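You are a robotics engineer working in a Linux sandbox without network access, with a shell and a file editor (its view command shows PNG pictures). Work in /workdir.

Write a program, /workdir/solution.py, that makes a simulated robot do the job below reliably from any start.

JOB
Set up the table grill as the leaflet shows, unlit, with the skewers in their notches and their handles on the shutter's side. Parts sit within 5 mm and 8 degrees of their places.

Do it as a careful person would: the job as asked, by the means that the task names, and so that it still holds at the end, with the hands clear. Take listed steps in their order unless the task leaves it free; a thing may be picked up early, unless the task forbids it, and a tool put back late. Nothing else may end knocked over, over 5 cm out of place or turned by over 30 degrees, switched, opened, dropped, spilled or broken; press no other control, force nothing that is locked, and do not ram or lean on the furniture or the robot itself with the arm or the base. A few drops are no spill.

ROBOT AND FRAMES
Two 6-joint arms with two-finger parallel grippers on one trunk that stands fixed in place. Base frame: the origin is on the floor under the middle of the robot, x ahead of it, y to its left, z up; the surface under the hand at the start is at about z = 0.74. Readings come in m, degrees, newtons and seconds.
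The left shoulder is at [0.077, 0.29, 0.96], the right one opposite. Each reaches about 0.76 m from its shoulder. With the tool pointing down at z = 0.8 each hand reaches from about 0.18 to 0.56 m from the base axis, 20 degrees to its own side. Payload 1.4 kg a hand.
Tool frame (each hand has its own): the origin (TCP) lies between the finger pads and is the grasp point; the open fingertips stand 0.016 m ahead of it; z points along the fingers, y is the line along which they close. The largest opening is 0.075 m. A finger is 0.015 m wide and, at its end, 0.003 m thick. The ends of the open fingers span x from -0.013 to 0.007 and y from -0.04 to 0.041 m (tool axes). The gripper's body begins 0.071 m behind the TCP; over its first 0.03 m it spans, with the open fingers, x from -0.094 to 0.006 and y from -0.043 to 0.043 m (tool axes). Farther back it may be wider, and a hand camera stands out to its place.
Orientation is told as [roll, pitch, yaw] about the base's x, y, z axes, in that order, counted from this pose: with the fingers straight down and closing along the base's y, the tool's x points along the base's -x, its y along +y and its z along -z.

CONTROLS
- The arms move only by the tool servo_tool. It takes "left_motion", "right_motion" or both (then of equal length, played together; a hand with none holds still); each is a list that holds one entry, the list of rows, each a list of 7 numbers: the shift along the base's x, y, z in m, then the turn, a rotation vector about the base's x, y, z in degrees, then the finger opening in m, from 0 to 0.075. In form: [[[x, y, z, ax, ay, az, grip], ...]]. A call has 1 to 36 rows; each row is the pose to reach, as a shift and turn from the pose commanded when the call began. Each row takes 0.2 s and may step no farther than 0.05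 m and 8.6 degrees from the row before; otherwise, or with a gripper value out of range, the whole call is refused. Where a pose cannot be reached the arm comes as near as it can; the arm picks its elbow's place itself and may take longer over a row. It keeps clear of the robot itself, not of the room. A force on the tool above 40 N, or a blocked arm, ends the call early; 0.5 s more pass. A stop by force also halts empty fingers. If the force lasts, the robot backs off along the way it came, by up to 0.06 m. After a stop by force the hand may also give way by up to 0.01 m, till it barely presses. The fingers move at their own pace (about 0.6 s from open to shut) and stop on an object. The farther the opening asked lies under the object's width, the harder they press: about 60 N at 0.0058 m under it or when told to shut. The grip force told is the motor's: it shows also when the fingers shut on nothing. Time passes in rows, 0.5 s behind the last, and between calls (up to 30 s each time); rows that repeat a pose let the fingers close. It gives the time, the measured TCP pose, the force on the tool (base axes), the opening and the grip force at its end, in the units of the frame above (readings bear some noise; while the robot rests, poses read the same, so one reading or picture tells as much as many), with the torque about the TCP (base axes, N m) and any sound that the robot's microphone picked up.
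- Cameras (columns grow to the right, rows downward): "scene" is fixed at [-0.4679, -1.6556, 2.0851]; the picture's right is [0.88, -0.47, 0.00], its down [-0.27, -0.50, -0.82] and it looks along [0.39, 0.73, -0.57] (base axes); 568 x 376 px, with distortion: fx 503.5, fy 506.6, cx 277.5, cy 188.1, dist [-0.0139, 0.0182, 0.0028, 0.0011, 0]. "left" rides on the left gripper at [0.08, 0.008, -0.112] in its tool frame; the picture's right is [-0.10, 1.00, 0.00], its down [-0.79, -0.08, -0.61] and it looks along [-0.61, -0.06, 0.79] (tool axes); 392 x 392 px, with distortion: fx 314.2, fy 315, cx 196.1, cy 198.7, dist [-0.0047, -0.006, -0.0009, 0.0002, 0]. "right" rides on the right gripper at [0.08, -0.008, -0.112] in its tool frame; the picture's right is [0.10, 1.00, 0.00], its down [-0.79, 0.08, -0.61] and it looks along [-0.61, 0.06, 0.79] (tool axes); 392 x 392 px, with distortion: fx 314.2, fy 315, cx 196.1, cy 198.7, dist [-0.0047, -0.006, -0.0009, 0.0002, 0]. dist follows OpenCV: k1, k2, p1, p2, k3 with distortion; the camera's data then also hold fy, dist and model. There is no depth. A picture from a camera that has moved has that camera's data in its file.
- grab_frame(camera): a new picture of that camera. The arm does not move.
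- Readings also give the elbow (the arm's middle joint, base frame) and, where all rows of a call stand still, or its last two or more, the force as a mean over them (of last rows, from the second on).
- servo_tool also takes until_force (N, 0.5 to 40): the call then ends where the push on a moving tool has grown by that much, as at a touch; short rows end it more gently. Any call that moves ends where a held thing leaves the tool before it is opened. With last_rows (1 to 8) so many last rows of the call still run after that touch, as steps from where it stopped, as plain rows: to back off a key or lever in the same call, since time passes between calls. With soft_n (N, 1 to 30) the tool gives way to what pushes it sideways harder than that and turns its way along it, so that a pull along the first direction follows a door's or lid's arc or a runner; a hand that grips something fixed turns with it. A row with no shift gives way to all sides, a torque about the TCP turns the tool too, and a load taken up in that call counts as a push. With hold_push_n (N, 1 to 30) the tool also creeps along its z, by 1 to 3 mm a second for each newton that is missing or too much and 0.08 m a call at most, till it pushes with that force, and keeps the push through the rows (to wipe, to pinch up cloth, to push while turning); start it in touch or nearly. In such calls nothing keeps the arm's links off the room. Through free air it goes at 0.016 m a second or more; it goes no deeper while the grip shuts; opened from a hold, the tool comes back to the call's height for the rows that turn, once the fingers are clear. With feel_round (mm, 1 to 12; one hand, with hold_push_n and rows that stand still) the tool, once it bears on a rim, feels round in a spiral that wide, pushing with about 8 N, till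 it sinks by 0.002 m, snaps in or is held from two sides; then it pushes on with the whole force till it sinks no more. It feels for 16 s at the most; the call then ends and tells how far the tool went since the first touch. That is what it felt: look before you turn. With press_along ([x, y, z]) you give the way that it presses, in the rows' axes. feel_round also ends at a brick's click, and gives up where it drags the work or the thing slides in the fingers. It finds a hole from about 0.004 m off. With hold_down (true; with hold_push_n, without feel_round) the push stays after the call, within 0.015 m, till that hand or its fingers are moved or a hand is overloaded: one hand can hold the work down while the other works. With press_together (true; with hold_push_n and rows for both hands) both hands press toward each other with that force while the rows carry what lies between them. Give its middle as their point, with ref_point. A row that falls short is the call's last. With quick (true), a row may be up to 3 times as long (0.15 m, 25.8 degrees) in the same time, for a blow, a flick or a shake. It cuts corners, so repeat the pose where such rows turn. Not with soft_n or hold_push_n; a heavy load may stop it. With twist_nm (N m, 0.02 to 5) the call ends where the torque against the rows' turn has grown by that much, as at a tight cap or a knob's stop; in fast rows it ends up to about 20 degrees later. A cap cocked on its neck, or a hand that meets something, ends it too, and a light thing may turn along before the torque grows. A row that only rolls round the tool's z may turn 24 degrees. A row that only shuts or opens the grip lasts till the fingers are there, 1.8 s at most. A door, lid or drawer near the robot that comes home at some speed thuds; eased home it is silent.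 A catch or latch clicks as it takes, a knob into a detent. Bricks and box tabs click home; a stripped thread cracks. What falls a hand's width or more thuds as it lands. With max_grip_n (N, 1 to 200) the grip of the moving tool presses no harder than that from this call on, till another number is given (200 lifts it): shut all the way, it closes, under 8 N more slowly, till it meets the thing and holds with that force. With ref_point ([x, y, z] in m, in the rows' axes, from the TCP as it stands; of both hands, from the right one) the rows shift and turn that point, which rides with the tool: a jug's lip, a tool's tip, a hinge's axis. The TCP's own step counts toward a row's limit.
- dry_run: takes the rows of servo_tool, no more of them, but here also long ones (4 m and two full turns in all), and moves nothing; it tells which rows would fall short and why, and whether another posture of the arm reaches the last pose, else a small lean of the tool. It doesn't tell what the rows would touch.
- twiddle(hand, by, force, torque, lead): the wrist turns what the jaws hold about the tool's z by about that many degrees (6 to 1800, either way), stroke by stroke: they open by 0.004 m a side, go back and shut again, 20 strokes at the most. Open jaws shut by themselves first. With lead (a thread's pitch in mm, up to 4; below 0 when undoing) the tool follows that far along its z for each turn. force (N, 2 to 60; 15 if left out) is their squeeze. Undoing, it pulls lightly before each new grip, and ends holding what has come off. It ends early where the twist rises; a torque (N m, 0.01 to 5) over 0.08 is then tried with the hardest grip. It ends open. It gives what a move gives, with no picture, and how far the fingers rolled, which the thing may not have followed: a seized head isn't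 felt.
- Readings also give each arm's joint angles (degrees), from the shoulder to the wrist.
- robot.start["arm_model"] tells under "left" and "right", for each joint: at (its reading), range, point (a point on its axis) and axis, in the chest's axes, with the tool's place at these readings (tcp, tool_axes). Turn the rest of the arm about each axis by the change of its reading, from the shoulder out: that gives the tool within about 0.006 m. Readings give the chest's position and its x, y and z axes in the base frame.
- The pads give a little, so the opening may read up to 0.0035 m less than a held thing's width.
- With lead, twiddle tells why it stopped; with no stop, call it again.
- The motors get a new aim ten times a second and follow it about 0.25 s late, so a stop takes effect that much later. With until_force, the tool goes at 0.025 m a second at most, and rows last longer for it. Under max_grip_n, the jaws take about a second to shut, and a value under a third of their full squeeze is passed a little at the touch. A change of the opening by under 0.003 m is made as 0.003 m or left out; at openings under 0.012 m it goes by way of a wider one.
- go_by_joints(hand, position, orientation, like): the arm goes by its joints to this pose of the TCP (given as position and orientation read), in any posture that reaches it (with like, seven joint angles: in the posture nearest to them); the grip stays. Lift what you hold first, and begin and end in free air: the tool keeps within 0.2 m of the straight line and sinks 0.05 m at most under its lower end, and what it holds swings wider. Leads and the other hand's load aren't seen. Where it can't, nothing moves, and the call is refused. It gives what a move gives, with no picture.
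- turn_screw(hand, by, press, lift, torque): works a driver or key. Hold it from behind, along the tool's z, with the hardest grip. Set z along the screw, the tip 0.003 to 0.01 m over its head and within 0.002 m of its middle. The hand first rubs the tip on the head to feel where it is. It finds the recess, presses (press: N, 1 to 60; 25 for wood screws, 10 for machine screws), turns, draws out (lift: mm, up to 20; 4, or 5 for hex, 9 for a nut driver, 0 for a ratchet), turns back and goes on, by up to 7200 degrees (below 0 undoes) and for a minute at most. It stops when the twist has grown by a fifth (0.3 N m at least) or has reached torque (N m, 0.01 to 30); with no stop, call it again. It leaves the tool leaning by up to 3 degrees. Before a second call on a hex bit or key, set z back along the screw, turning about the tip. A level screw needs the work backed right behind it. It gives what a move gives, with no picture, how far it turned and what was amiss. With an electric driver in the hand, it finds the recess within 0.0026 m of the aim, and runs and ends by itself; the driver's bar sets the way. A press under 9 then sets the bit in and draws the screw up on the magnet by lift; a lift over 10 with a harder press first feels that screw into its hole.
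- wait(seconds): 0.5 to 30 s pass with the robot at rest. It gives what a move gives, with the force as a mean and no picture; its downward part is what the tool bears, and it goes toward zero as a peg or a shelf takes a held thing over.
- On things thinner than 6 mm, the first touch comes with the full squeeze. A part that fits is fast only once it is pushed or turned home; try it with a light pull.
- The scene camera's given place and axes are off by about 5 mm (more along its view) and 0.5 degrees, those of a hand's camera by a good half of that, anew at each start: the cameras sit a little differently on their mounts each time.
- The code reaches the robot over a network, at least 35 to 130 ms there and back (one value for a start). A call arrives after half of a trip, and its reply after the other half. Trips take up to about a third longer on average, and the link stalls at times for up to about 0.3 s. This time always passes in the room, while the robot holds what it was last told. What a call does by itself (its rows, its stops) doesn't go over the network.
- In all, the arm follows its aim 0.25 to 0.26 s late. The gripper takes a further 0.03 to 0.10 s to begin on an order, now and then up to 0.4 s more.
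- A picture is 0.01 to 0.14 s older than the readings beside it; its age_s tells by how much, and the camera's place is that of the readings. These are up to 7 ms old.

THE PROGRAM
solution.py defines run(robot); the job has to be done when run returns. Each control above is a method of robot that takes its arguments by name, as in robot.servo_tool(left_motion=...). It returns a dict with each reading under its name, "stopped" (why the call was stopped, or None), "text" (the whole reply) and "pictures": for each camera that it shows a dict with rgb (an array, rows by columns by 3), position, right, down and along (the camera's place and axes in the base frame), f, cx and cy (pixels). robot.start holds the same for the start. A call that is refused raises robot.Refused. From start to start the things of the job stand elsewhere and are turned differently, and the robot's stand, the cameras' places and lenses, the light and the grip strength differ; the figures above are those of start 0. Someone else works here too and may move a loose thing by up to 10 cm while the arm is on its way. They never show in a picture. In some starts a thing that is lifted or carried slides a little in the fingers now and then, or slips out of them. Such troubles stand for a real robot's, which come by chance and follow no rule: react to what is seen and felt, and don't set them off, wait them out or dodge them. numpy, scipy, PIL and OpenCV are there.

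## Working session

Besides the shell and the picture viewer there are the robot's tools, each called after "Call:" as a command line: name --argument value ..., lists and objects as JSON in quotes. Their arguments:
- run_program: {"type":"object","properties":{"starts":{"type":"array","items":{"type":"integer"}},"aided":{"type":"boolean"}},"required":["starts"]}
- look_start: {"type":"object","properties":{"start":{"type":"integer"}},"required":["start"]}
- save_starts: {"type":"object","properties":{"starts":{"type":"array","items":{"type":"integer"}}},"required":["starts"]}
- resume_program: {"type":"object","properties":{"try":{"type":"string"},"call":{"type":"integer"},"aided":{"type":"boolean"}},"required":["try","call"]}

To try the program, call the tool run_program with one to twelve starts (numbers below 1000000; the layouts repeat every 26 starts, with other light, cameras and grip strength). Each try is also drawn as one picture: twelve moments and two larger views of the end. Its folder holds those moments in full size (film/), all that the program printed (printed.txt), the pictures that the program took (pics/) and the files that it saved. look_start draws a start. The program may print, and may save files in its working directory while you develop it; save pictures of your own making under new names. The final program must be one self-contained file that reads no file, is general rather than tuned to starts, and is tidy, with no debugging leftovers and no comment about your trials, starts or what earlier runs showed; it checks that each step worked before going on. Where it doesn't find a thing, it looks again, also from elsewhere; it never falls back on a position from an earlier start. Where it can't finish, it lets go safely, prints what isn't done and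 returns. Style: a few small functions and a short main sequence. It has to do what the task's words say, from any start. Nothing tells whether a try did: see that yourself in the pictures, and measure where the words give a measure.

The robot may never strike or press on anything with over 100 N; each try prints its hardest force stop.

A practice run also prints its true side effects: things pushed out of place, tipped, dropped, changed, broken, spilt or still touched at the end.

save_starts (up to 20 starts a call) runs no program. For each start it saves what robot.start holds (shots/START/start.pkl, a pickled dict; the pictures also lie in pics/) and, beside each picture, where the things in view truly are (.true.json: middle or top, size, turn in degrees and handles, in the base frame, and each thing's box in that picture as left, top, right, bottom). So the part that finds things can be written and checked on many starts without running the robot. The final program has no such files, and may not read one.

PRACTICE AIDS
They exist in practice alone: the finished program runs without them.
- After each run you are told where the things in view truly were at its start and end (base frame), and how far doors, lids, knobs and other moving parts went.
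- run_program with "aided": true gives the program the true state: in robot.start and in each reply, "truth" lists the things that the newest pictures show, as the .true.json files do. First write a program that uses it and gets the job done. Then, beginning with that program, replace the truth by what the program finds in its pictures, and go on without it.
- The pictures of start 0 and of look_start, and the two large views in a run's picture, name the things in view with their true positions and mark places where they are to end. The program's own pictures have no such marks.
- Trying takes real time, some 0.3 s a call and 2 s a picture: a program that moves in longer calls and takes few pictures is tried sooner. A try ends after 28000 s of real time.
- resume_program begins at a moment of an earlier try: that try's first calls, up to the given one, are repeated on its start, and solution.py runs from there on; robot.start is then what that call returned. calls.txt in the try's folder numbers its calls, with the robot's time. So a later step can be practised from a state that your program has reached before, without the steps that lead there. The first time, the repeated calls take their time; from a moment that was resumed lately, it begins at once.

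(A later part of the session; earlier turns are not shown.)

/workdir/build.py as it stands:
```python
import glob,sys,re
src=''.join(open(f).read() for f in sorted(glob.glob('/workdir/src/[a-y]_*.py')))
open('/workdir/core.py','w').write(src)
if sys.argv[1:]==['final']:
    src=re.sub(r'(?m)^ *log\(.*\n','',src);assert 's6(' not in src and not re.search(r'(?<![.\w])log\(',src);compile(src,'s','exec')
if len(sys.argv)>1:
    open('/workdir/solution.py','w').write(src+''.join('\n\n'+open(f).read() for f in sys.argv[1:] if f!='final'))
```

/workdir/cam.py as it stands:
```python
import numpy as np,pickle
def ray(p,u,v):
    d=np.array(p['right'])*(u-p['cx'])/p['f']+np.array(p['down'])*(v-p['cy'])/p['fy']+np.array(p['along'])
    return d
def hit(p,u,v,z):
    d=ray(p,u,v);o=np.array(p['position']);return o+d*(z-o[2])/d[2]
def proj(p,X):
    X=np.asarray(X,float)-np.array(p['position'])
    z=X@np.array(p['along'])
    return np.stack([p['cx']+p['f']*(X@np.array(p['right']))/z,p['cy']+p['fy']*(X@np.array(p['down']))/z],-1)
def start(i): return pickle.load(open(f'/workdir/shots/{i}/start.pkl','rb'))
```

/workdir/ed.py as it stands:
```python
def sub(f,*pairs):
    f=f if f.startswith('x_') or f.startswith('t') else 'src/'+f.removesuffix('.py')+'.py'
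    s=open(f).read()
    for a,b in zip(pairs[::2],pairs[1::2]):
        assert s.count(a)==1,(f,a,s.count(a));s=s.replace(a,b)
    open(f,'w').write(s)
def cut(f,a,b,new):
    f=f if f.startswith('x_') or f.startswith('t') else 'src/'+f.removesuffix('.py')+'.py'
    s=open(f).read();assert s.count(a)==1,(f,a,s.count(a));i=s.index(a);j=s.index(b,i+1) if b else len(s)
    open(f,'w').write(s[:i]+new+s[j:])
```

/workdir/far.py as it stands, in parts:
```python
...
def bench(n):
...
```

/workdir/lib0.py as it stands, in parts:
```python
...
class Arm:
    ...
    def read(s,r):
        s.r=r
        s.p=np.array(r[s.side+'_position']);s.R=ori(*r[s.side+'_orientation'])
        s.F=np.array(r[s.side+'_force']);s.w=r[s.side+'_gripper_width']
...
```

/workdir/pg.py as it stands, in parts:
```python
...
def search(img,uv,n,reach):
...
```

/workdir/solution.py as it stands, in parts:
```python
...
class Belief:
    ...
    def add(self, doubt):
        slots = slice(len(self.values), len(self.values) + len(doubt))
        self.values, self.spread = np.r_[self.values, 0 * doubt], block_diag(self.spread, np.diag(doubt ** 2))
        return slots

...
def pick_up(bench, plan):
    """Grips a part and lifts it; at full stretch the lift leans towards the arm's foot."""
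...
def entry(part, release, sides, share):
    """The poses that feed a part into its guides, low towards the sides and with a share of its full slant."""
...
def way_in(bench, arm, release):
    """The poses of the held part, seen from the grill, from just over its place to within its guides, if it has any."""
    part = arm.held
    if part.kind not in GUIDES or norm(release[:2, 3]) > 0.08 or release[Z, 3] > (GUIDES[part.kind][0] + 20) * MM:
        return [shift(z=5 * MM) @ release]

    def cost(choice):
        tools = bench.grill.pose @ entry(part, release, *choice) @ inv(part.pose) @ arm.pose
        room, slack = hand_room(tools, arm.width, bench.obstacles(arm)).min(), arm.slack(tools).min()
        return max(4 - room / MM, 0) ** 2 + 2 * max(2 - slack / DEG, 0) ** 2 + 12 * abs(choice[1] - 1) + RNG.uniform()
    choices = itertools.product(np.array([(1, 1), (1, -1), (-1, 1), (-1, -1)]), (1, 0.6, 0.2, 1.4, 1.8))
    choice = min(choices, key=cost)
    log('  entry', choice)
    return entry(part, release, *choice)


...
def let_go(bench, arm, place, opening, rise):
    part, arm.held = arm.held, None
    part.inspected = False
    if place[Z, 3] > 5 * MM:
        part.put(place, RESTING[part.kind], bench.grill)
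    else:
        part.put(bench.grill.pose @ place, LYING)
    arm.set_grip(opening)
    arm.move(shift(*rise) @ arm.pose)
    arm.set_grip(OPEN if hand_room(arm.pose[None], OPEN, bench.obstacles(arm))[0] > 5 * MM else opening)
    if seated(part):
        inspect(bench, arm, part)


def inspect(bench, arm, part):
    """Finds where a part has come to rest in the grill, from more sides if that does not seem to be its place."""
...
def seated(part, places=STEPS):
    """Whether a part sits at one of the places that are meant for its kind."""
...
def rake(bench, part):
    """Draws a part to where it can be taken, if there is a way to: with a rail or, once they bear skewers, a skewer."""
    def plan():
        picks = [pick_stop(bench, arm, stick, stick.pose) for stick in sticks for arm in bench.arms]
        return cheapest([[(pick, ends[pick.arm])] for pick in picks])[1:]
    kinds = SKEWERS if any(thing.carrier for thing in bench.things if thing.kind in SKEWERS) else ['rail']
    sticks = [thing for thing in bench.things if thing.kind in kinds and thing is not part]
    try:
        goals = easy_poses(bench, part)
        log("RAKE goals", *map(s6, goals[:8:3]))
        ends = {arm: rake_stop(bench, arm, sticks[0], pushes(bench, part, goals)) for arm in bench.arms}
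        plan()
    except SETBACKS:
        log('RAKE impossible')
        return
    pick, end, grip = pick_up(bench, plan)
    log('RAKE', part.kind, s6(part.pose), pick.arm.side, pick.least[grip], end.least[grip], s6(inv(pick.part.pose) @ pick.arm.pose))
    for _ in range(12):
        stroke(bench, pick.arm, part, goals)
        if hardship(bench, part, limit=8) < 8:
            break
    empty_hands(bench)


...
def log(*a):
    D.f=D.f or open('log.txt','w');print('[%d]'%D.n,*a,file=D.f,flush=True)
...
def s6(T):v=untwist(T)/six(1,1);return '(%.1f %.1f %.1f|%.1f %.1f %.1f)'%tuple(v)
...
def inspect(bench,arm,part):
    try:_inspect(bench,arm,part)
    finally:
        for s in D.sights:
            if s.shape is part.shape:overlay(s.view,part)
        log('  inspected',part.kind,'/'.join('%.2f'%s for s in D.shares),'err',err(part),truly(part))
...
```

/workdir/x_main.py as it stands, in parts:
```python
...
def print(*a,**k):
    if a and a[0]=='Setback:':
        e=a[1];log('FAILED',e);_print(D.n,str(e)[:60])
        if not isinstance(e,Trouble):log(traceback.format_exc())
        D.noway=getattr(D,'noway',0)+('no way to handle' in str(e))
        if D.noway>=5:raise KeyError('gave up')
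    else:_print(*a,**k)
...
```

Call:
run_program --starts '[52229,21907,61821,33086,84186,91738,21195]' --aided false

```text
start 52229: the program ran to its end; ended at 1100 s after 550 calls; force stops 0; side effects: none; picture: runs/033_start52229/film.png
truly, at the start (base frame, m): ash pan middle [0.532, -0.2, 0.752], turned -85.0 degrees; fire grate middle [0.3, -0.145, 0.752], turned 95.0 degrees; fire grate middle [0.423, -0.172, 0.752], turned -90.0 degrees; charcoal stick middle [0.278, -0.262, 0.751], turned 171.0 degrees; charcoal stick middle [0.409, -0.263, 0.751], turned 11.0 degrees; charcoal stick middle [0.354, 0.159, 0.751], turned -87.0 degrees; charcoal stick middle [0.342, -0.009, 0.751], turned -85.0 degrees; vent shutter middle [0.269, 0.299, 0.766], turned -87.0 degrees; skewer rail middle [0.221, 0.282, 0.752], turned 88.0 degrees; skewer rail middle [0.296, 0.088, 0.752], turned -93.0 degrees; chicken skewer middle [0.347, 0.344, 0.754], turned -2.0 degrees; leek skewer middle [0.454, 0.317, 0.754], turned 3.0 degrees; chicken skewer middle [0.395, 0.342, 0.754], turned -2.0 degrees; leek skewer middle [0.539, 0.336, 0.754], turned -2.0 degrees; chicken skewer middle [0.67, 0.393, 0.75], turned 168.0 degrees; clay table grill middle [0.46, 0.063, 0.79], turned -90.0 degrees
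truly, at the end (base frame, m): ash pan middle [0.468, 0.065, 0.772], turned -90.0 degrees; fire grate middle [0.465, 0.118, 0.798], turned 90.0 degrees; fire grate middle [0.467, 0.005, 0.798], turned -90.0 degrees; charcoal stick middle [0.442, 0.007, 0.803], turned -90.0 degrees; charcoal stick middle [0.49, 0.008, 0.803], turned 90.0 degrees; charcoal stick middle [0.443, 0.116, 0.803], turned 91.0 degrees; charcoal stick middle [0.489, 0.116, 0.803], turned 92.0 degrees; vent shutter middle [0.397, 0.063, 0.779], turned -90.0 degrees; skewer rail middle [0.423, 0.062, 0.839], turned -90.0 degrees; skewer rail middle [0.51, 0.062, 0.839], turned 90.0 degrees; chicken skewer middle [0.45, 0.151, 0.846], turned -90.0 degrees; leek skewer middle [0.45, 0.106, 0.846], turned -90.0 degrees; chicken skewer middle [0.451, 0.063, 0.846], turned -90.0 degrees; leek skewer middle [0.449, 0.019, 0.846], turned -90.0 degrees; chicken skewer middle [0.449, -0.025, 0.846], turned -90.0 degrees; shutter holder middle [0.269, 0.299, 0.748], turned -87.0 degrees
163 the charcoal is not where it was
The grill is set up.
left 0 carries 18

start 21907: the program ran to its end; ended at 1505 s after 682 calls; force stops 0; side effects: none; picture: runs/033_start21907/film.png
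truly, at the start (base frame, m): ash pan middle [0.6, -0.316, 0.752], turned 100.0 degrees; fire grate middle [0.33, -0.264, 0.752], turned -94.0 degrees; fire grate middle [0.469, -0.25, 0.752], turned -77.0 degrees; charcoal stick middle [0.321, -0.377, 0.751], turned 1.0 degrees; charcoal stick middle [0.461, -0.385, 0.751], turned 0.0 degrees; charcoal stick middle [0.629, -0.024, 0.751], turned -92.0 degrees; charcoal stick middle [0.406, -0.1, 0.751], turned -89.0 degrees; vent shutter middle [0.287, 0.147, 0.766], turned -87.0 degrees; skewer rail middle [0.301, -0.057, 0.752], turned -93.0 degrees; skewer rail middle [0.357, -0.016, 0.752], turned -85.0 degrees; chicken skewer middle [0.382, 0.252, 0.754], turned -1.0 degrees; leek skewer middle [0.655, 0.151, 0.75], turned 9.0 degrees; chicken skewer middle [0.43, 0.251, 0.754], turned -1.0 degrees; leek skewer middle [0.567, 0.291, 0.754], turned 177.0 degrees; chicken skewer middle [0.478, 0.25, 0.754], turned -1.0 degrees; shutter holder middle [0.287, 0.147, 0.748], turned -87.0 degrees
truly, at the end (base frame, m): ash pan middle [0.502, -0.011, 0.772], turned 108.0 degrees; fire grate middle [0.485, 0.041, 0.798], turned 108.0 degrees; fire grate middle [0.52, -0.066, 0.798], turned -72.0 degrees; charcoal stick middle [0.542, -0.059, 0.803], turned 108.0 degrees; charcoal stick middle [0.495, -0.073, 0.803], turned 110.0 degrees; charcoal stick middle [0.507, 0.049, 0.803], turned -73.0 degrees; vent shutter middle [0.434, -0.034, 0.779], turned 108.0 degrees; skewer rail middle [0.542, 0.0, 0.839], turned -72.0 degrees; skewer rail middle [0.461, -0.027, 0.839], turned 108.0 degrees; chicken skewer middle [0.485, -0.018, 0.846], turned -72.0 degrees; leek skewer middle [0.499, -0.059, 0.846], turned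 -72.0 degrees; chicken skewer middle [0.459, 0.066, 0.846], turned -72.0 degrees; leek skewer middle [0.472, 0.024, 0.846], turned -72.0 degrees; chicken skewer middle [0.513, -0.102, 0.846], turned -72.0 degrees; shutter holder middle [0.285, 0.144, 0.748], turned -87.0 degrees; drilled slat middle [0.306, -0.529, 0.75], turned 0.0 degrees
84 stopped in row 5 (left hand): the held thing left the tool; 
314 stopped in row 5 (right hand): the held thing left the tool;
The grill is set up.
left 0 carries 20

start 61821: the program ran to its end; ended at 974 s after 497 calls; force stops 0; side effects: none; picture: runs/033_start61821/film.png
truly, at the start (base frame, m): ash pan middle [0.569, -0.15, 0.752], turned 91.0 degrees; fire grate middle [0.281, -0.107, 0.752], turned -98.0 degrees; fire grate middle [0.46, -0.098, 0.752], turned -88.0 degrees; charcoal stick middle [0.299, -0.228, 0.751], turned 135.0 degrees; charcoal stick middle [0.42, -0.222, 0.751], turned -28.0 degrees; charcoal stick middle [0.333, 0.202, 0.751], turned -87.0 degrees; charcoal stick middle [0.356, 0.022, 0.751], turned -84.0 degrees; vent shutter middle [0.251, 0.405, 0.766], turned -87.0 degrees; skewer rail middle [0.234, 0.175, 0.752], turned 78.0 degrees; skewer rail middle [0.296, 0.113, 0.752], turned -90.0 degrees; chicken skewer middle [0.342, 0.412, 0.754], turned -3.0 degrees; leek skewer middle [0.581, 0.17, 0.75], turned -8.0 degrees; chicken skewer middle [0.39, 0.41, 0.754], turned -3.0 degrees; leek skewer middle [0.475, 0.427, 0.754], turned -159.0 degrees; chicken skewer middle [0.615, 0.352, 0.75], turned -180.0 degrees; clay table grill middle [0.46, 0.113, 0.79], turned -90.0 degrees
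truly, at the end (base frame, m): ash pan middle [0.468, 0.115, 0.772], turned 90.0 degrees; fire grate middle [0.467, 0.171, 0.798], turned 90.0 degrees; fire grate middle [0.467, 0.056, 0.798], turned -90.0 degrees; charcoal stick middle [0.443, 0.168, 0.803], turned 89.0 degrees; charcoal stick middle [0.444, 0.059, 0.803], turned 89.0 degrees; charcoal stick middle [0.49, 0.171, 0.803], turned -87.0 degrees; charcoal stick middle [0.495, 0.058, 0.803], turned -94.0 degrees; vent shutter middle [0.397, 0.112, 0.779], turned -90.0 degrees; skewer rail middle [0.423, 0.111, 0.839], turned -90.0 degrees; skewer rail middle [0.508, 0.114, 0.839], turned 90.0 degrees; chicken skewer middle [0.45, 0.112, 0.846], turned -88.0 degrees; leek skewer middle [0.45, 0.068, 0.846], turned -88.0 degrees; chicken skewer middle [0.449, 0.2, 0.846], turned -88.0 degrees; leek skewer middle [0.451, 0.156, 0.846], turned -89.0 degrees; chicken skewer middle [0.449, 0.024, 0.846], turned -88.0 degrees; drilled slat middle [0.256, -0.379, 0.75], turned 0.0 degrees
The grill is set up.
left 0 carries 16

start 33086: the program ran to its end; ended at 1074 s after 527 calls; force stops 0; side effects: none; picture: runs/033_start33086/film.png
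truly, at the start (base frame, m): ash pan middle [0.514, 0.472, 0.752], turned -46.0 degrees; fire grate middle [0.409, 0.134, 0.752], turned -18.0 degrees; fire grate middle [0.533, 0.238, 0.752], turned -39.0 degrees; charcoal stick middle [0.467, -0.002, 0.751], turned -43.0 degrees; charcoal stick middle [0.663, 0.291, 0.751], turned 85.0 degrees; charcoal stick middle [0.229, 0.404, 0.751], turned -45.0 degrees; charcoal stick middle [0.593, 0.339, 0.751], turned 53.0 degrees; vent shutter middle [0.044, 0.477, 0.766], turned -40.0 degrees; skewer rail middle [0.224, 0.286, 0.752], turned -42.0 degrees; skewer rail middle [0.254, 0.321, 0.752], turned -42.0 degrees; chicken skewer middle [0.093, 0.538, 0.754], turned 44.0 degrees; leek skewer middle [0.194, 0.645, 0.754], turned -130.0 degrees; chicken skewer middle [0.127, 0.571, 0.754], turned 44.0 degrees; leek skewer middle [0.319, 0.674, 0.75], turned -126.0 degrees; chicken skewer middle [0.162, 0.604, 0.754], turned 44.0 degrees; shutter holder middle [0.044, 0.477, 0.748], turned -40.0 degrees
truly, at the end (base frame, m): charcoal stick middle [0.447, 0.387, 0.803], turned -46.0 degrees; charcoal stick middle [0.415, 0.353, 0.803], turned -48.0 degrees; vent shutter middle [0.342, 0.361, 0.779], turned 135.0 degrees; skewer rail middle [0.361, 0.378, 0.839], turned 135.0 degrees; skewer rail middle [0.423, 0.438, 0.839], turned -45.0 degrees; chicken skewer middle [0.442, 0.334, 0.846], turned -45.0 degrees; leek skewer middle [0.412, 0.367, 0.846], turned -45.0 degrees; chicken skewer middle [0.38, 0.397, 0.846], turned -45.0 degrees; leek skewer middle [0.35, 0.428, 0.846], turned -45.0 degrees; chicken skewer middle [0.318, 0.46, 0.846], turned -46.0 degrees; clay table grill middle [0.387, 0.405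, 0.79], turned -45.0 degrees
The grill is set up.
left 0 carries 17

start 84186: the program ran to its end; ended at 1523 s after 685 calls; force stops 0; side effects: none; picture: runs/033_start84186/film.png
truly, at the start (base frame, m): ash pan middle [0.644, -0.298, 0.752], turned 109.0 degrees; fire grate middle [0.358, -0.259, 0.752], turned -89.0 degrees; fire grate middle [0.507, -0.24, 0.752], turned -89.0 degrees; charcoal stick middle [0.334, -0.374, 0.751], turned -147.0 degrees; charcoal stick middle [0.499, -0.377, 0.751], turned 14.0 degrees; charcoal stick middle [0.653, -0.115, 0.751], turned -42.0 degrees; charcoal stick middle [0.409, -0.062, 0.751], turned -92.0 degrees; vent shutter middle [0.285, 0.136, 0.766], turned -94.0 degrees; skewer rail middle [0.297, -0.056, 0.752], turned -79.0 degrees; skewer rail middle [0.367, -0.055, 0.752], turned -89.0 degrees; chicken skewer middle [0.395, 0.27, 0.754], turned -12.0 degrees; leek skewer middle [0.52, 0.274, 0.754], turned 174.0 degrees; chicken skewer middle [0.442, 0.26, 0.754], turned -12.0 degrees; leek skewer middle [0.6, 0.266, 0.754], turned 0.0 degrees; chicken skewer middle [0.68, 0.194, 0.75], turned 1.0 degrees; shutter holder middle [0.285, 0.136, 0.748], turned -94.0 degrees
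truly, at the end (base frame, m): ash pan middle [0.517, -0.027, 0.772], turned 83.0 degrees; fire grate middle [0.527, 0.032, 0.798], turned -98.0 degrees; fire grate middle [0.512, -0.084, 0.798], turned 82.0 degrees; charcoal stick middle [0.502, 0.032, 0.803], turned -97.0 degrees; charcoal stick middle [0.535, -0.086, 0.803], turned 87.0 degrees; charcoal stick middle [0.488, -0.078, 0.803], turned 82.0 degrees; charcoal stick middle [0.551, 0.03, 0.803], turned -95.0 degrees; vent shutter middle [0.449, -0.018, 0.779], turned -98.0 degrees; skewer rail middle [0.561, -0.03, 0.839], turned 82.0 degrees; skewer rail middle [0.476, -0.022, 0.839], turned 82.0 degrees; chicken skewer middle [0.515, 0.063, 0.846], turned -97.0 degrees; leek skewer middle [0.51, 0.019, 0.846], turned -96.0 degrees; chicken skewer middle [0.504, -0.025, 0.846], turned -97.0 degrees; leek skewer middle [0.498, -0.068, 0.846], turned -97.0 degrees; chicken skewer middle [0.488, -0.111, 0.846], turned -97.0 degrees; shutter holder middle [0.286, 0.136, 0.748], turned -94.0 degrees
330 stopped in row 5 (right hand): the held thing left the tool;
552 stopped in row 5 (left hand): the held thing left the tool; 
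The grill is set up.
left 0 carries 21

start 91738: the program ran to its end; ended at 1108 s after 523 calls; force stops 0; side effects: none; picture: runs/033_start91738/film.png
truly, at the start (base frame, m): ash pan middle [0.521, -0.152, 0.752], turned -90.0 degrees; fire grate middle [0.291, -0.122, 0.752], turned -90.0 degrees; fire grate middle [0.419, -0.118, 0.752], turned -91.0 degrees; charcoal stick middle [0.22, -0.237, 0.751], turned -114.0 degrees; charcoal stick middle [0.644, -0.183, 0.751], turned -106.0 degrees; charcoal stick middle [0.599, 0.198, 0.751], turned -31.0 degrees; charcoal stick middle [0.605, 0.086, 0.751], turned -89.0 degrees; vent shutter middle [0.236, 0.284, 0.766], turned -82.0 degrees; skewer rail middle [0.358, 0.094, 0.752], turned -89.0 degrees; skewer rail middle [0.296, 0.081, 0.752], turned -97.0 degrees; chicken skewer middle [0.608, 0.334, 0.75], turned -17.0 degrees; leek skewer middle [0.473, 0.37, 0.754], turned -1.0 degrees; chicken skewer middle [0.377, 0.372, 0.754], turned -1.0 degrees; leek skewer middle [0.521, 0.369, 0.754], turned -1.0 degrees; chicken skewer middle [0.425, 0.371, 0.754], turned -1.0 degrees; drilled slat middle [0.256, -0.379, 0.75], turned 0.0 degrees
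truly, at the end (base frame, m): ash pan middle [0.464, 0.113, 0.772], turned -90.0 degrees; fire grate middle [0.466, 0.171, 0.798], turned -90.0 degrees; fire grate middle [0.467, 0.054, 0.798], turned -90.0 degrees; charcoal stick middle [0.444, 0.17, 0.803], turned -89.0 degrees; charcoal stick middle [0.444, 0.055, 0.803], turned -87.0 degrees; charcoal stick middle [0.491, 0.168, 0.803], turned -90.0 degrees; charcoal stick middle [0.487, 0.055, 0.803], turned -90.0 degrees; vent shutter middle [0.397, 0.112, 0.779], turned -90.0 degrees; skewer rail middle [0.422, 0.114, 0.839], turned -90.0 degrees; skewer rail middle [0.509, 0.112, 0.839], turned -90.0 degrees; chicken skewer middle [0.451, 0.025, 0.846], turned -90.0 degrees; leek skewer middle [0.45, 0.157, 0.846], turned -90.0 degrees; chicken skewer middle [0.45, 0.201, 0.846], turned -91.0 degrees; leek skewer middle [0.451, 0.069, 0.846], turned -91.0 degrees; chicken skewer middle [0.449, 0.113, 0.846], turned -91.0 degrees; shutter holder middle [0.236, 0.284, 0.748], turned -82.0 degrees
117 the grate is not where it was
The grill is set up.
left 0 carries 16

start 21195: the program ran to its end; ended at 1112 s after 541 calls; force stops 0; side effects: none; picture: runs/033_start21195/film.png
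truly, at the start (base frame, m): ash pan middle [0.592, -0.139, 0.752], turned -95.0 degrees; fire grate middle [0.34, -0.117, 0.752], turned 171.0 degrees; fire grate middle [0.468, -0.114, 0.752], turned -89.0 degrees; charcoal stick middle [0.306, -0.226, 0.751], turned 150.0 degrees; charcoal stick middle [0.453, -0.223, 0.751], turned -170.0 degrees; charcoal stick middle [0.405, 0.141, 0.751], turned -93.0 degrees; vent shutter middle [0.308, 0.372, 0.766], turned -92.0 degrees; skewer rail middle [0.308, 0.095, 0.752], turned -86.0 degrees; skewer rail middle [0.354, 0.09, 0.752], turned -92.0 degrees; chicken skewer middle [0.388, 0.387, 0.754], turned 6.0 degrees; leek skewer middle [0.531, 0.402, 0.754], turned 6.0 degrees; chicken skewer middle [0.435, 0.392, 0.754], turned 6.0 degrees; leek skewer middle [0.665, 0.414, 0.75], turned 91.0 degrees; chicken skewer middle [0.483, 0.397, 0.754], turned 6.0 degrees; clay table grill middle [0.51, 0.113, 0.79], turned -90.0 degrees; shutter holder middle [0.308, 0.372, 0.748], turned -92.0 degrees
truly, at the end (base frame, m): charcoal stick middle [0.539, 0.055, 0.803], turned -89.0 degrees; vent shutter middle [0.447, 0.112, 0.779], turned 90.0 degrees; skewer rail middle [0.559, 0.112, 0.839], turned 90.0 degrees; skewer rail middle [0.473, 0.112, 0.839], turned 90.0 degrees; chicken skewer middle [0.5, 0.113, 0.846], turned -90.0 degrees; leek skewer middle [0.499, 0.157, 0.846], turned -90.0 degrees; chicken skewer middle [0.5, 0.025, 0.846], turned -90.0 degrees; leek skewer middle [0.499, 0.069, 0.846], turned -90.0 degrees; chicken skewer middle [0.5, 0.2, 0.846], turned -90.0 degrees; drilled slat middle [0.306, -0.379, 0.75], turned 0.0 degrees; shutter holder middle [0.307, 0.372, 0.748], turned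 -92.0 degrees; drilled slat middle [0.362, -0.379, 0.75], turned 0.0 degrees; drilled slat middle [0.418, -0.379, 0.75], turned 0.0 degrees; drilled slat middle [0.474, -0.379, 0.75], turned 0.0 degrees; skewer platter middle [0.483, 0.396, 0.744], turned -84.0 degrees
The grill is set up.
left 0 carries 18
```

```bash
cd /workdir; grep -nE "inspect charcoal|PLACED charcoal|shoved|bottom charcoal|nudged|release \(" runs/033_start61821/log.txt | cut -c1-140 | sed -n 5,45p; echo; echo "aided: estimate err (x y) after the final inspection, by number of shots"; grep -hE "inspected charcoal" runs/02[4-9]_*/log.txt runs/030_*/log.txt | python -c "
import sys,re,numpy as np
R={}
for l in sys.stdin:
    m=re.search(r'charcoal (\S+) err \[(.*?)\].*TRUE \[(.*?)\]',l)
    if not m:continue
    e=np.array(m[2].split(),float)[:2];t=np.array(m[3].split(),float)[:2]
    if np.hypot(*(t+e))<5:R.setdefault(0,[]).append((*e,*t,float(m[1].split('/')[0])))
a=np.array(R[0]);print(len(a),'err mean',a[:,:2].mean(0).round(2),'sd',a[:,:2].std(0).round(2),'|err| pct',np.percentile(np.hypot(a[:,0],a[:,1]),[50,90,97,100]).round(1))
est=np.hypot(a[:,0]+a[:,2],a[:,1]+a[:,3]);tr=np.hypot(a[:,2],a[:,3])
for lo,hi in((0,1.5),(1.5,2.2),(2.2,2.8),(2.8,3.3),(3.3,3.8),(3.8,5)):
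    k=(est>=lo)&(est<hi);print(lo,hi,k.sum(),'true>4.5:',(tr[k]>4.5).sum(),'>5:',(tr[k]>5).sum(),'max',tr[k].max(initial=0).round(1))
"
```

```text
289:[173]   release (-0.0 -0.0 2.0|4.0 0.0 0.0) opening 27
299:[180]   bottom charcoal [-0.9 -0.6  1.1] top 2.3
306:[185]   inspect charcoal 1.40 (-3.0 -0.9 0.0|0.0 0.0 2.6)
309:[187]   inspect charcoal 1.06 (-2.3 -0.7 -0.0|-0.0 -0.0 2.8)
311:[187] PLACED charcoal (-2.3 -0.7 -0.0|-0.0 -0.0 2.8) True
337:[199]   release (-0.0 0.0 2.0|-4.0 -0.0 -0.0) opening 27
347:[206]   bottom charcoal [ 0.1 -0.1  0.3] top 0.5
354:[211]   inspect charcoal 1.45 (-0.4 2.1 -0.0|0.0 -0.0 -2.6)
357:[213]   inspect charcoal 1.24 (-0.6 2.0 -0.0|0.0 -0.0 -2.6)
359:[213] PLACED charcoal (-0.6 2.0 -0.0|0.0 -0.0 -2.6) True
383:[227]   release (-0.0 0.0 2.0|-4.0 -0.0 0.0) opening 28
393:[234]   bottom charcoal [-0.1 -1.1 -0.7] top -0.6
400:[239]   inspect charcoal 0.75 (0.6 0.2 -0.0|0.0 0.0 -0.5)
403:[241]   inspect charcoal 1.01 (0.5 0.4 -0.0|-0.0 -0.0 -1.3)
405:[241] PLACED charcoal (0.5 0.4 -0.0|-0.0 -0.0 -1.3) True
428:[256]   release (-0.0 0.0 -1.0|-0.0 6.3 179.9) opening 27
438:[263]   bottom charcoal [ 0.3 -0.7  2.2] top 2.2
445:[268]   inspect charcoal 1.07 (0.7 -0.9 -0.0|0.0 0.0 -1.7)
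448:[270]   inspect charcoal 1.15 (1.7 -1.1 0.0|-0.0 0.0 -1.7)
450:[270] PLACED charcoal (-1.7 1.1 0.0|-0.0 -0.0 178.3) True
478:[283]   release (-0.0 0.0 3.4|0.0 0.0 180.0) opening 20
493:[294]   nudged [ 0.3 -0.1  1. ]
527:[312]   release (0.0 -0.3 3.4|-4.0 -0.0 -0.0) opening 20
574:[338]   release (0.0 -0.0 1.0|-0.0 -0.0 -0.0) opening 37
620:[364]   release (0.0 -0.0 1.0|0.0 -0.0 -0.0) opening 37
665:[390]   release (0.0 0.0 1.0|-0.0 -0.0 0.0) opening 37
709:[417]   release (-0.0 0.0 1.2|0.0 -0.0 -0.0) opening 37
742:[440]   release (-0.0 2.3 1.3|12.8 0.0 -0.0) opening 37
785:[467]   release (0.0 -1.1 1.1|-6.4 -0.0 -0.0) opening 38
802:[477]   release (-0.1 -2.3 4.0|-12.8 -4.0 -0.4) opening 37

aided: estimate err (x y) after the final inspection, by number of shots
171 err mean [0.12 0.14] sd [1.1  0.82] |err| pct [0.9 1.9 3.  6.1]
0 1.5 51 true>4.5: 1 >5: 1 max 6.4
1.5 2.2 39 true>4.5: 0 >5: 0 max 4.3
2.2 2.8 25 true>4.5: 0 >5: 0 max 3.8
2.8 3.3 19 true>4.5: 0 >5: 0 max 4.1
3.3 3.8 14 true>4.5: 1 >5: 0 max 4.5
3.8 5 23 true>4.5: 8 >5: 6 max 5.7
```

```bash
cd /workdir; python - <<'EOF'
from PIL import Image
import glob,os
fs=['211','213','260','263','268','270']
av=sorted(os.path.basename(f)[:3] for f in glob.glob('runs/033_start61821/ov/*.jpg'));print([a for a in av if '200'<a<'300'])
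im=Image.new('RGB',(3*620,2*620))
for i,f in enumerate(fs):
    f=min(av,key=lambda a:abs(int(a)-int(f)))
    im.paste(Image.open('runs/033_start61821/ov/%s.jpg'%f).resize((620,620)),(i%3*620,i//3*620))
im.save('view/a.png')
EOF
sed -n 345,360p runs/033_start61821/log.txt | cut -c1-150
```

```text
['202', '206', '211', '213', '215', '218', '220', '227', '230', '234', '239', '241', '244', '247', '249', '256', '259', '263', '268', '270', '274', '276', '283', '287', '293', '299']
[206]   loc l charcoal 0.95 44 moved (0.1 0.1 0.2|0.3 -0.2 -0.1) vs truth 
[206]   loc l grill 0.83 103 moved (0.2 -0.2 -0.0|0.0 -0.1 -0.0) vs truth 
[206]   bottom charcoal [ 0.1 -0.1  0.3] top 0.5
[206]   before release 
[207]   grip 27.3 -> 26.9
[208]   move miss(base) [ 1.5 -1.1 -2.3] rot [-0.  -0.1  0.2] F [-0.1  1.1 -1.4]
[209]   grip 75.0 -> 74.6
[210]   go l [-47.5  48.5  63.6  58.1 -26.4  60.3] miss [-0.1 -0.2  0.4 -0.1  0.2 -0.1] 0.0s
[211]   loc l grill 0.90*/0.90 240 moved (-1.1 0.8 1.7|0.1 0.0 0.1) vs truth 
[211]   inspect charcoal 1.45 (-0.4 2.1 -0.0|0.0 -0.0 -2.6)
[212]   go l [-27.6  41.5  63.5  68.6   9.4  78.6] miss [ 0.1  0.1 -0.3 -0.3 -0.3 -0.2] 0.0s
[213]   loc l grill 0.91*/0.93 329 moved (1.2 -0.2 -0.5|0.0 -0.2 0.0) vs truth 
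[213]   inspect charcoal 1.24 (-0.6 2.0 -0.0|0.0 -0.0 -2.6)
[213]   inspected charcoal 1.24 err  
[213] PLACED charcoal (-0.6 2.0 -0.0|0.0 -0.0 -2.6) True
[213] CHECKPOINT 9 cpu 106 wall 653
```

View /workdir/view/a.png

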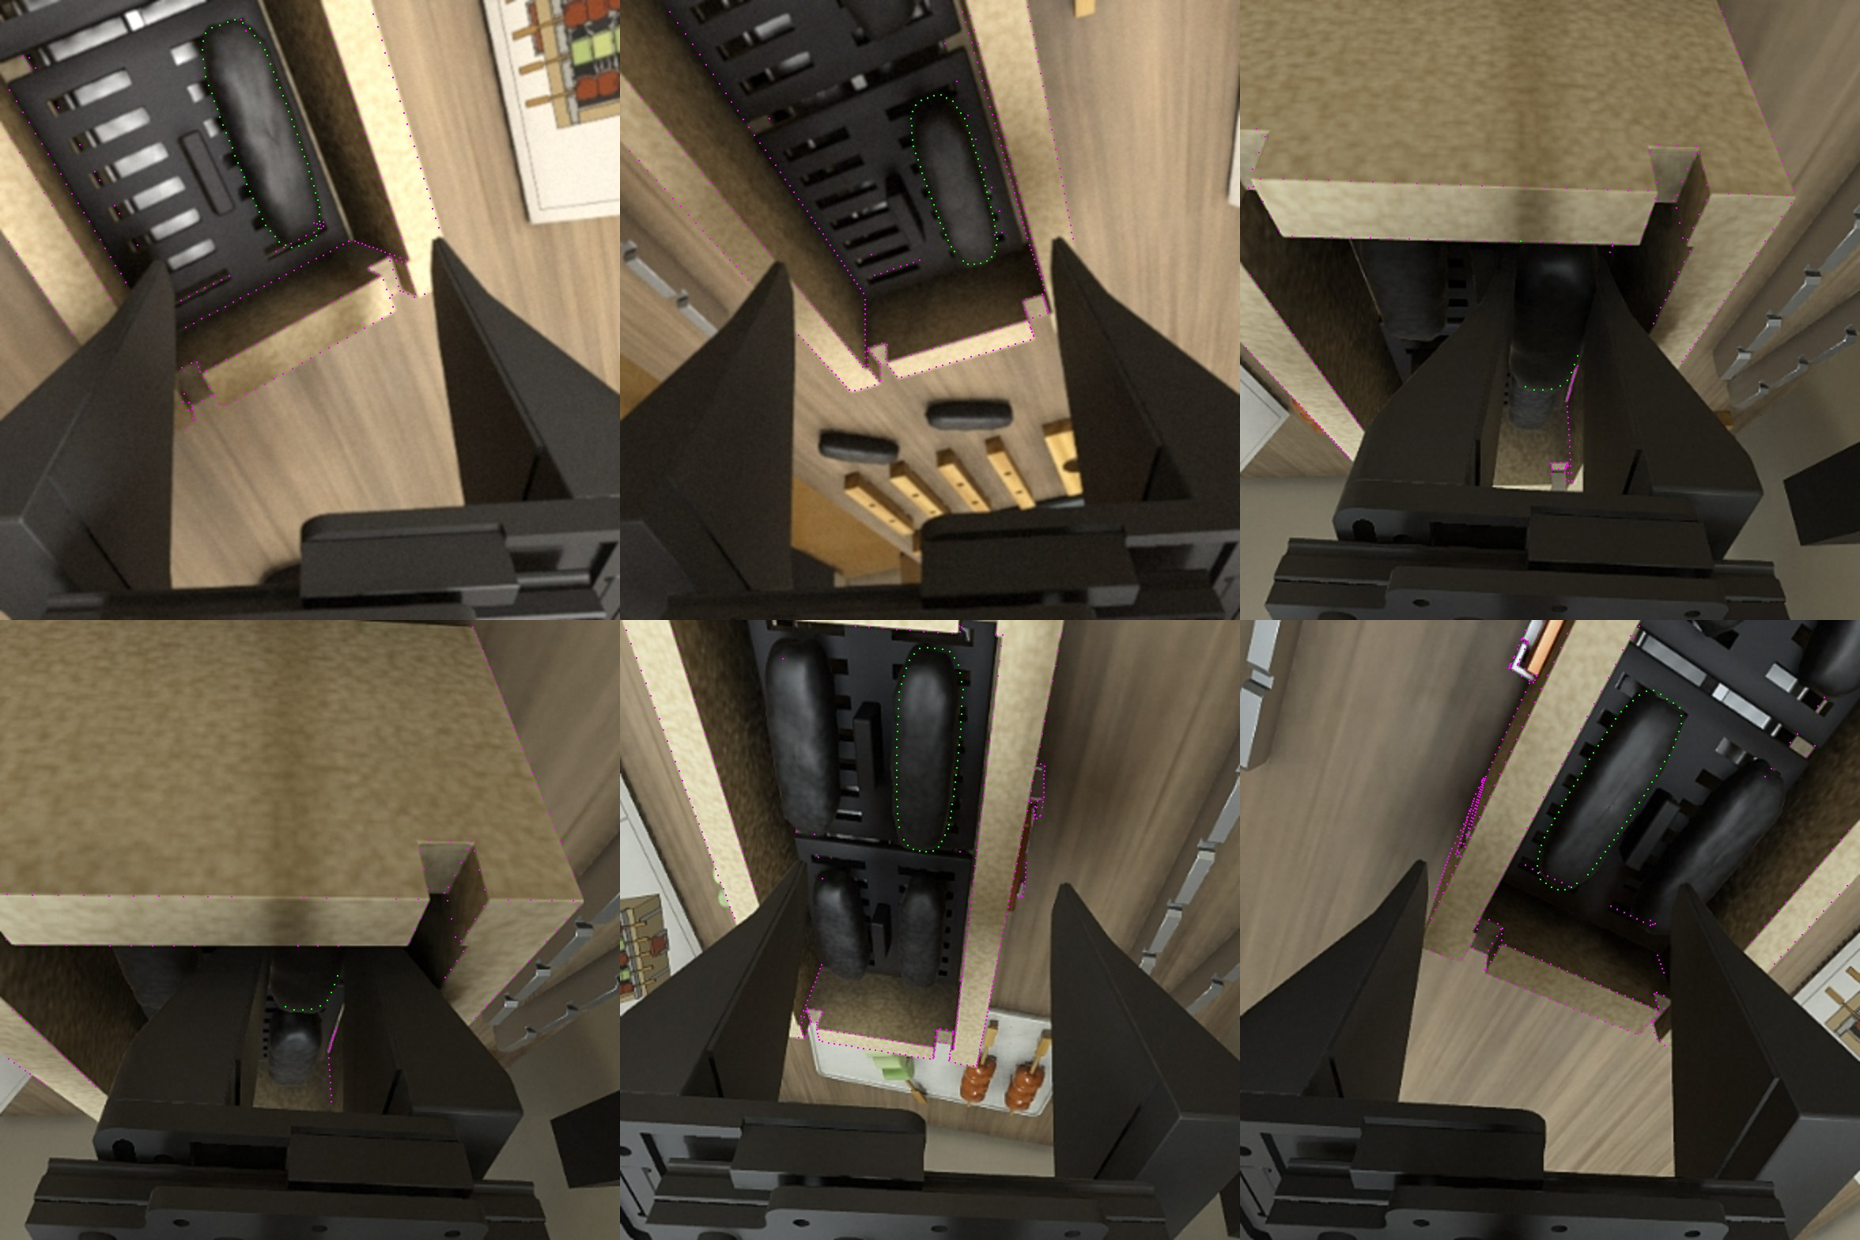

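```bash
cd /workdir; cat > e46.py <<'EOF'
from ed import *
sub('h_hand',"""    if seated(part):
        inspect(bench, arm, part)
""","""    beside = [other for other in bench.things if other is not part and other.kind == part.kind == 'charcoal'
              and norm(other.middle - part.middle) < 0.06]  # it lies on the same grate, and may have been shifted
    for placed in filter(seated, [part, *beside]):
        inspect(bench, arm, placed)
""")
sub('h_hand',"""    choice = min(choices, key=cost)
    log('  entry', choice)
    return entry(part, release, *choice)
""","""    return entry(part, release, *min(choices, key=cost))
""")
sub('i_slide',"    pick, end, grip = pick_up(bench, plan)\n    log('RAKE', part.kind, s6(part.pose), pick.arm.side, pick.least[grip], end.least[grip], s6(inv(pick.part.pose) @ pick.arm.pose))\n","    pick, _, _ = pick_up(bench, plan)\n")
EOF
PYTHONPATH=. python e46.py; python build.py final; python - <<'EOF'
import ast,re,builtins,symtable
s=open('/workdir/solution.py').read();t=ast.parse(s)
print(len(s.splitlines()),'lines; long:',[(i+1,len(l)) for i,l in enumerate(s.splitlines()) if len(l)>132])
top=set()
for n in t.body:
    if isinstance(n,(ast.FunctionDef,ast.ClassDef)):top.add(n.name)
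    elif isinstance(n,(ast.Import,ast.ImportFrom)):top|={a.asname or a.name for a in n.names}
    else:top|={x.id for x in ast.walk(n) if isinstance(x,ast.Name) and isinstance(x.ctx,ast.Store)}
meth={n.name for c in t.body if isinstance(c,ast.ClassDef) for n in c.body if isinstance(n,ast.FunctionDef)}
print('unused',[n for n in top|meth if len(re.findall(r'\b%s\b'%n,s))<2])
def walk(st):
    for y in st.get_symbols():
        if y.is_global() and y.is_referenced() and y.get_name() not in top and not hasattr(builtins,y.get_name()):print('undefined',st.get_name(),y.get_name())
    for c in st.get_children():walk(c)
walk(symtable.symtable(s,'s','exec'))
for f in ast.walk(t):
    if isinstance(f,ast.FunctionDef):
        st={x.id for x in ast.walk(f) if isinstance(x,ast.Name) and isinstance(x.ctx,ast.Store)}|{a.arg for a in f.args.args};ld={x.id for x in ast.walk(f) if isinstance(x,ast.Name) and isinstance(x.ctx,ast.Load)}
        if st-ld-{'_','self'}:print('unused local',f.name,st-ld-{'_'})
print([l for l in s.splitlines() if re.search(r'truth|open\(|pickle|print\(|start \d|trial ',l)])
EOF
export OMP_NUM_THREADS=1; timeout 60 python t16.py 2 | tail -2; python -c "
import random;r=random.SystemRandom();print([ (n,n%26) for n in r.sample(range(1000,100000),4)])"
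```

```text
2042 lines; long: [(659, 137), (1032, 133), (1146, 136), (1209, 138), (1268, 136), (1659, 140), (1785, 133), (1808, 136), (1850, 140), (1869, 135)]
unused ['loosen']
unused local matches {'score'}
unused local detect {'seen'}
["            print('Setback:', trouble)", "    print('Not in place: ' + ', '.join(kind for kind, _ in pending(bench)) if pending(bench) else 'The grill is set up.')"]
[(65488, 20), (81408, 2), (75604, 22), (12194, 0)]
```

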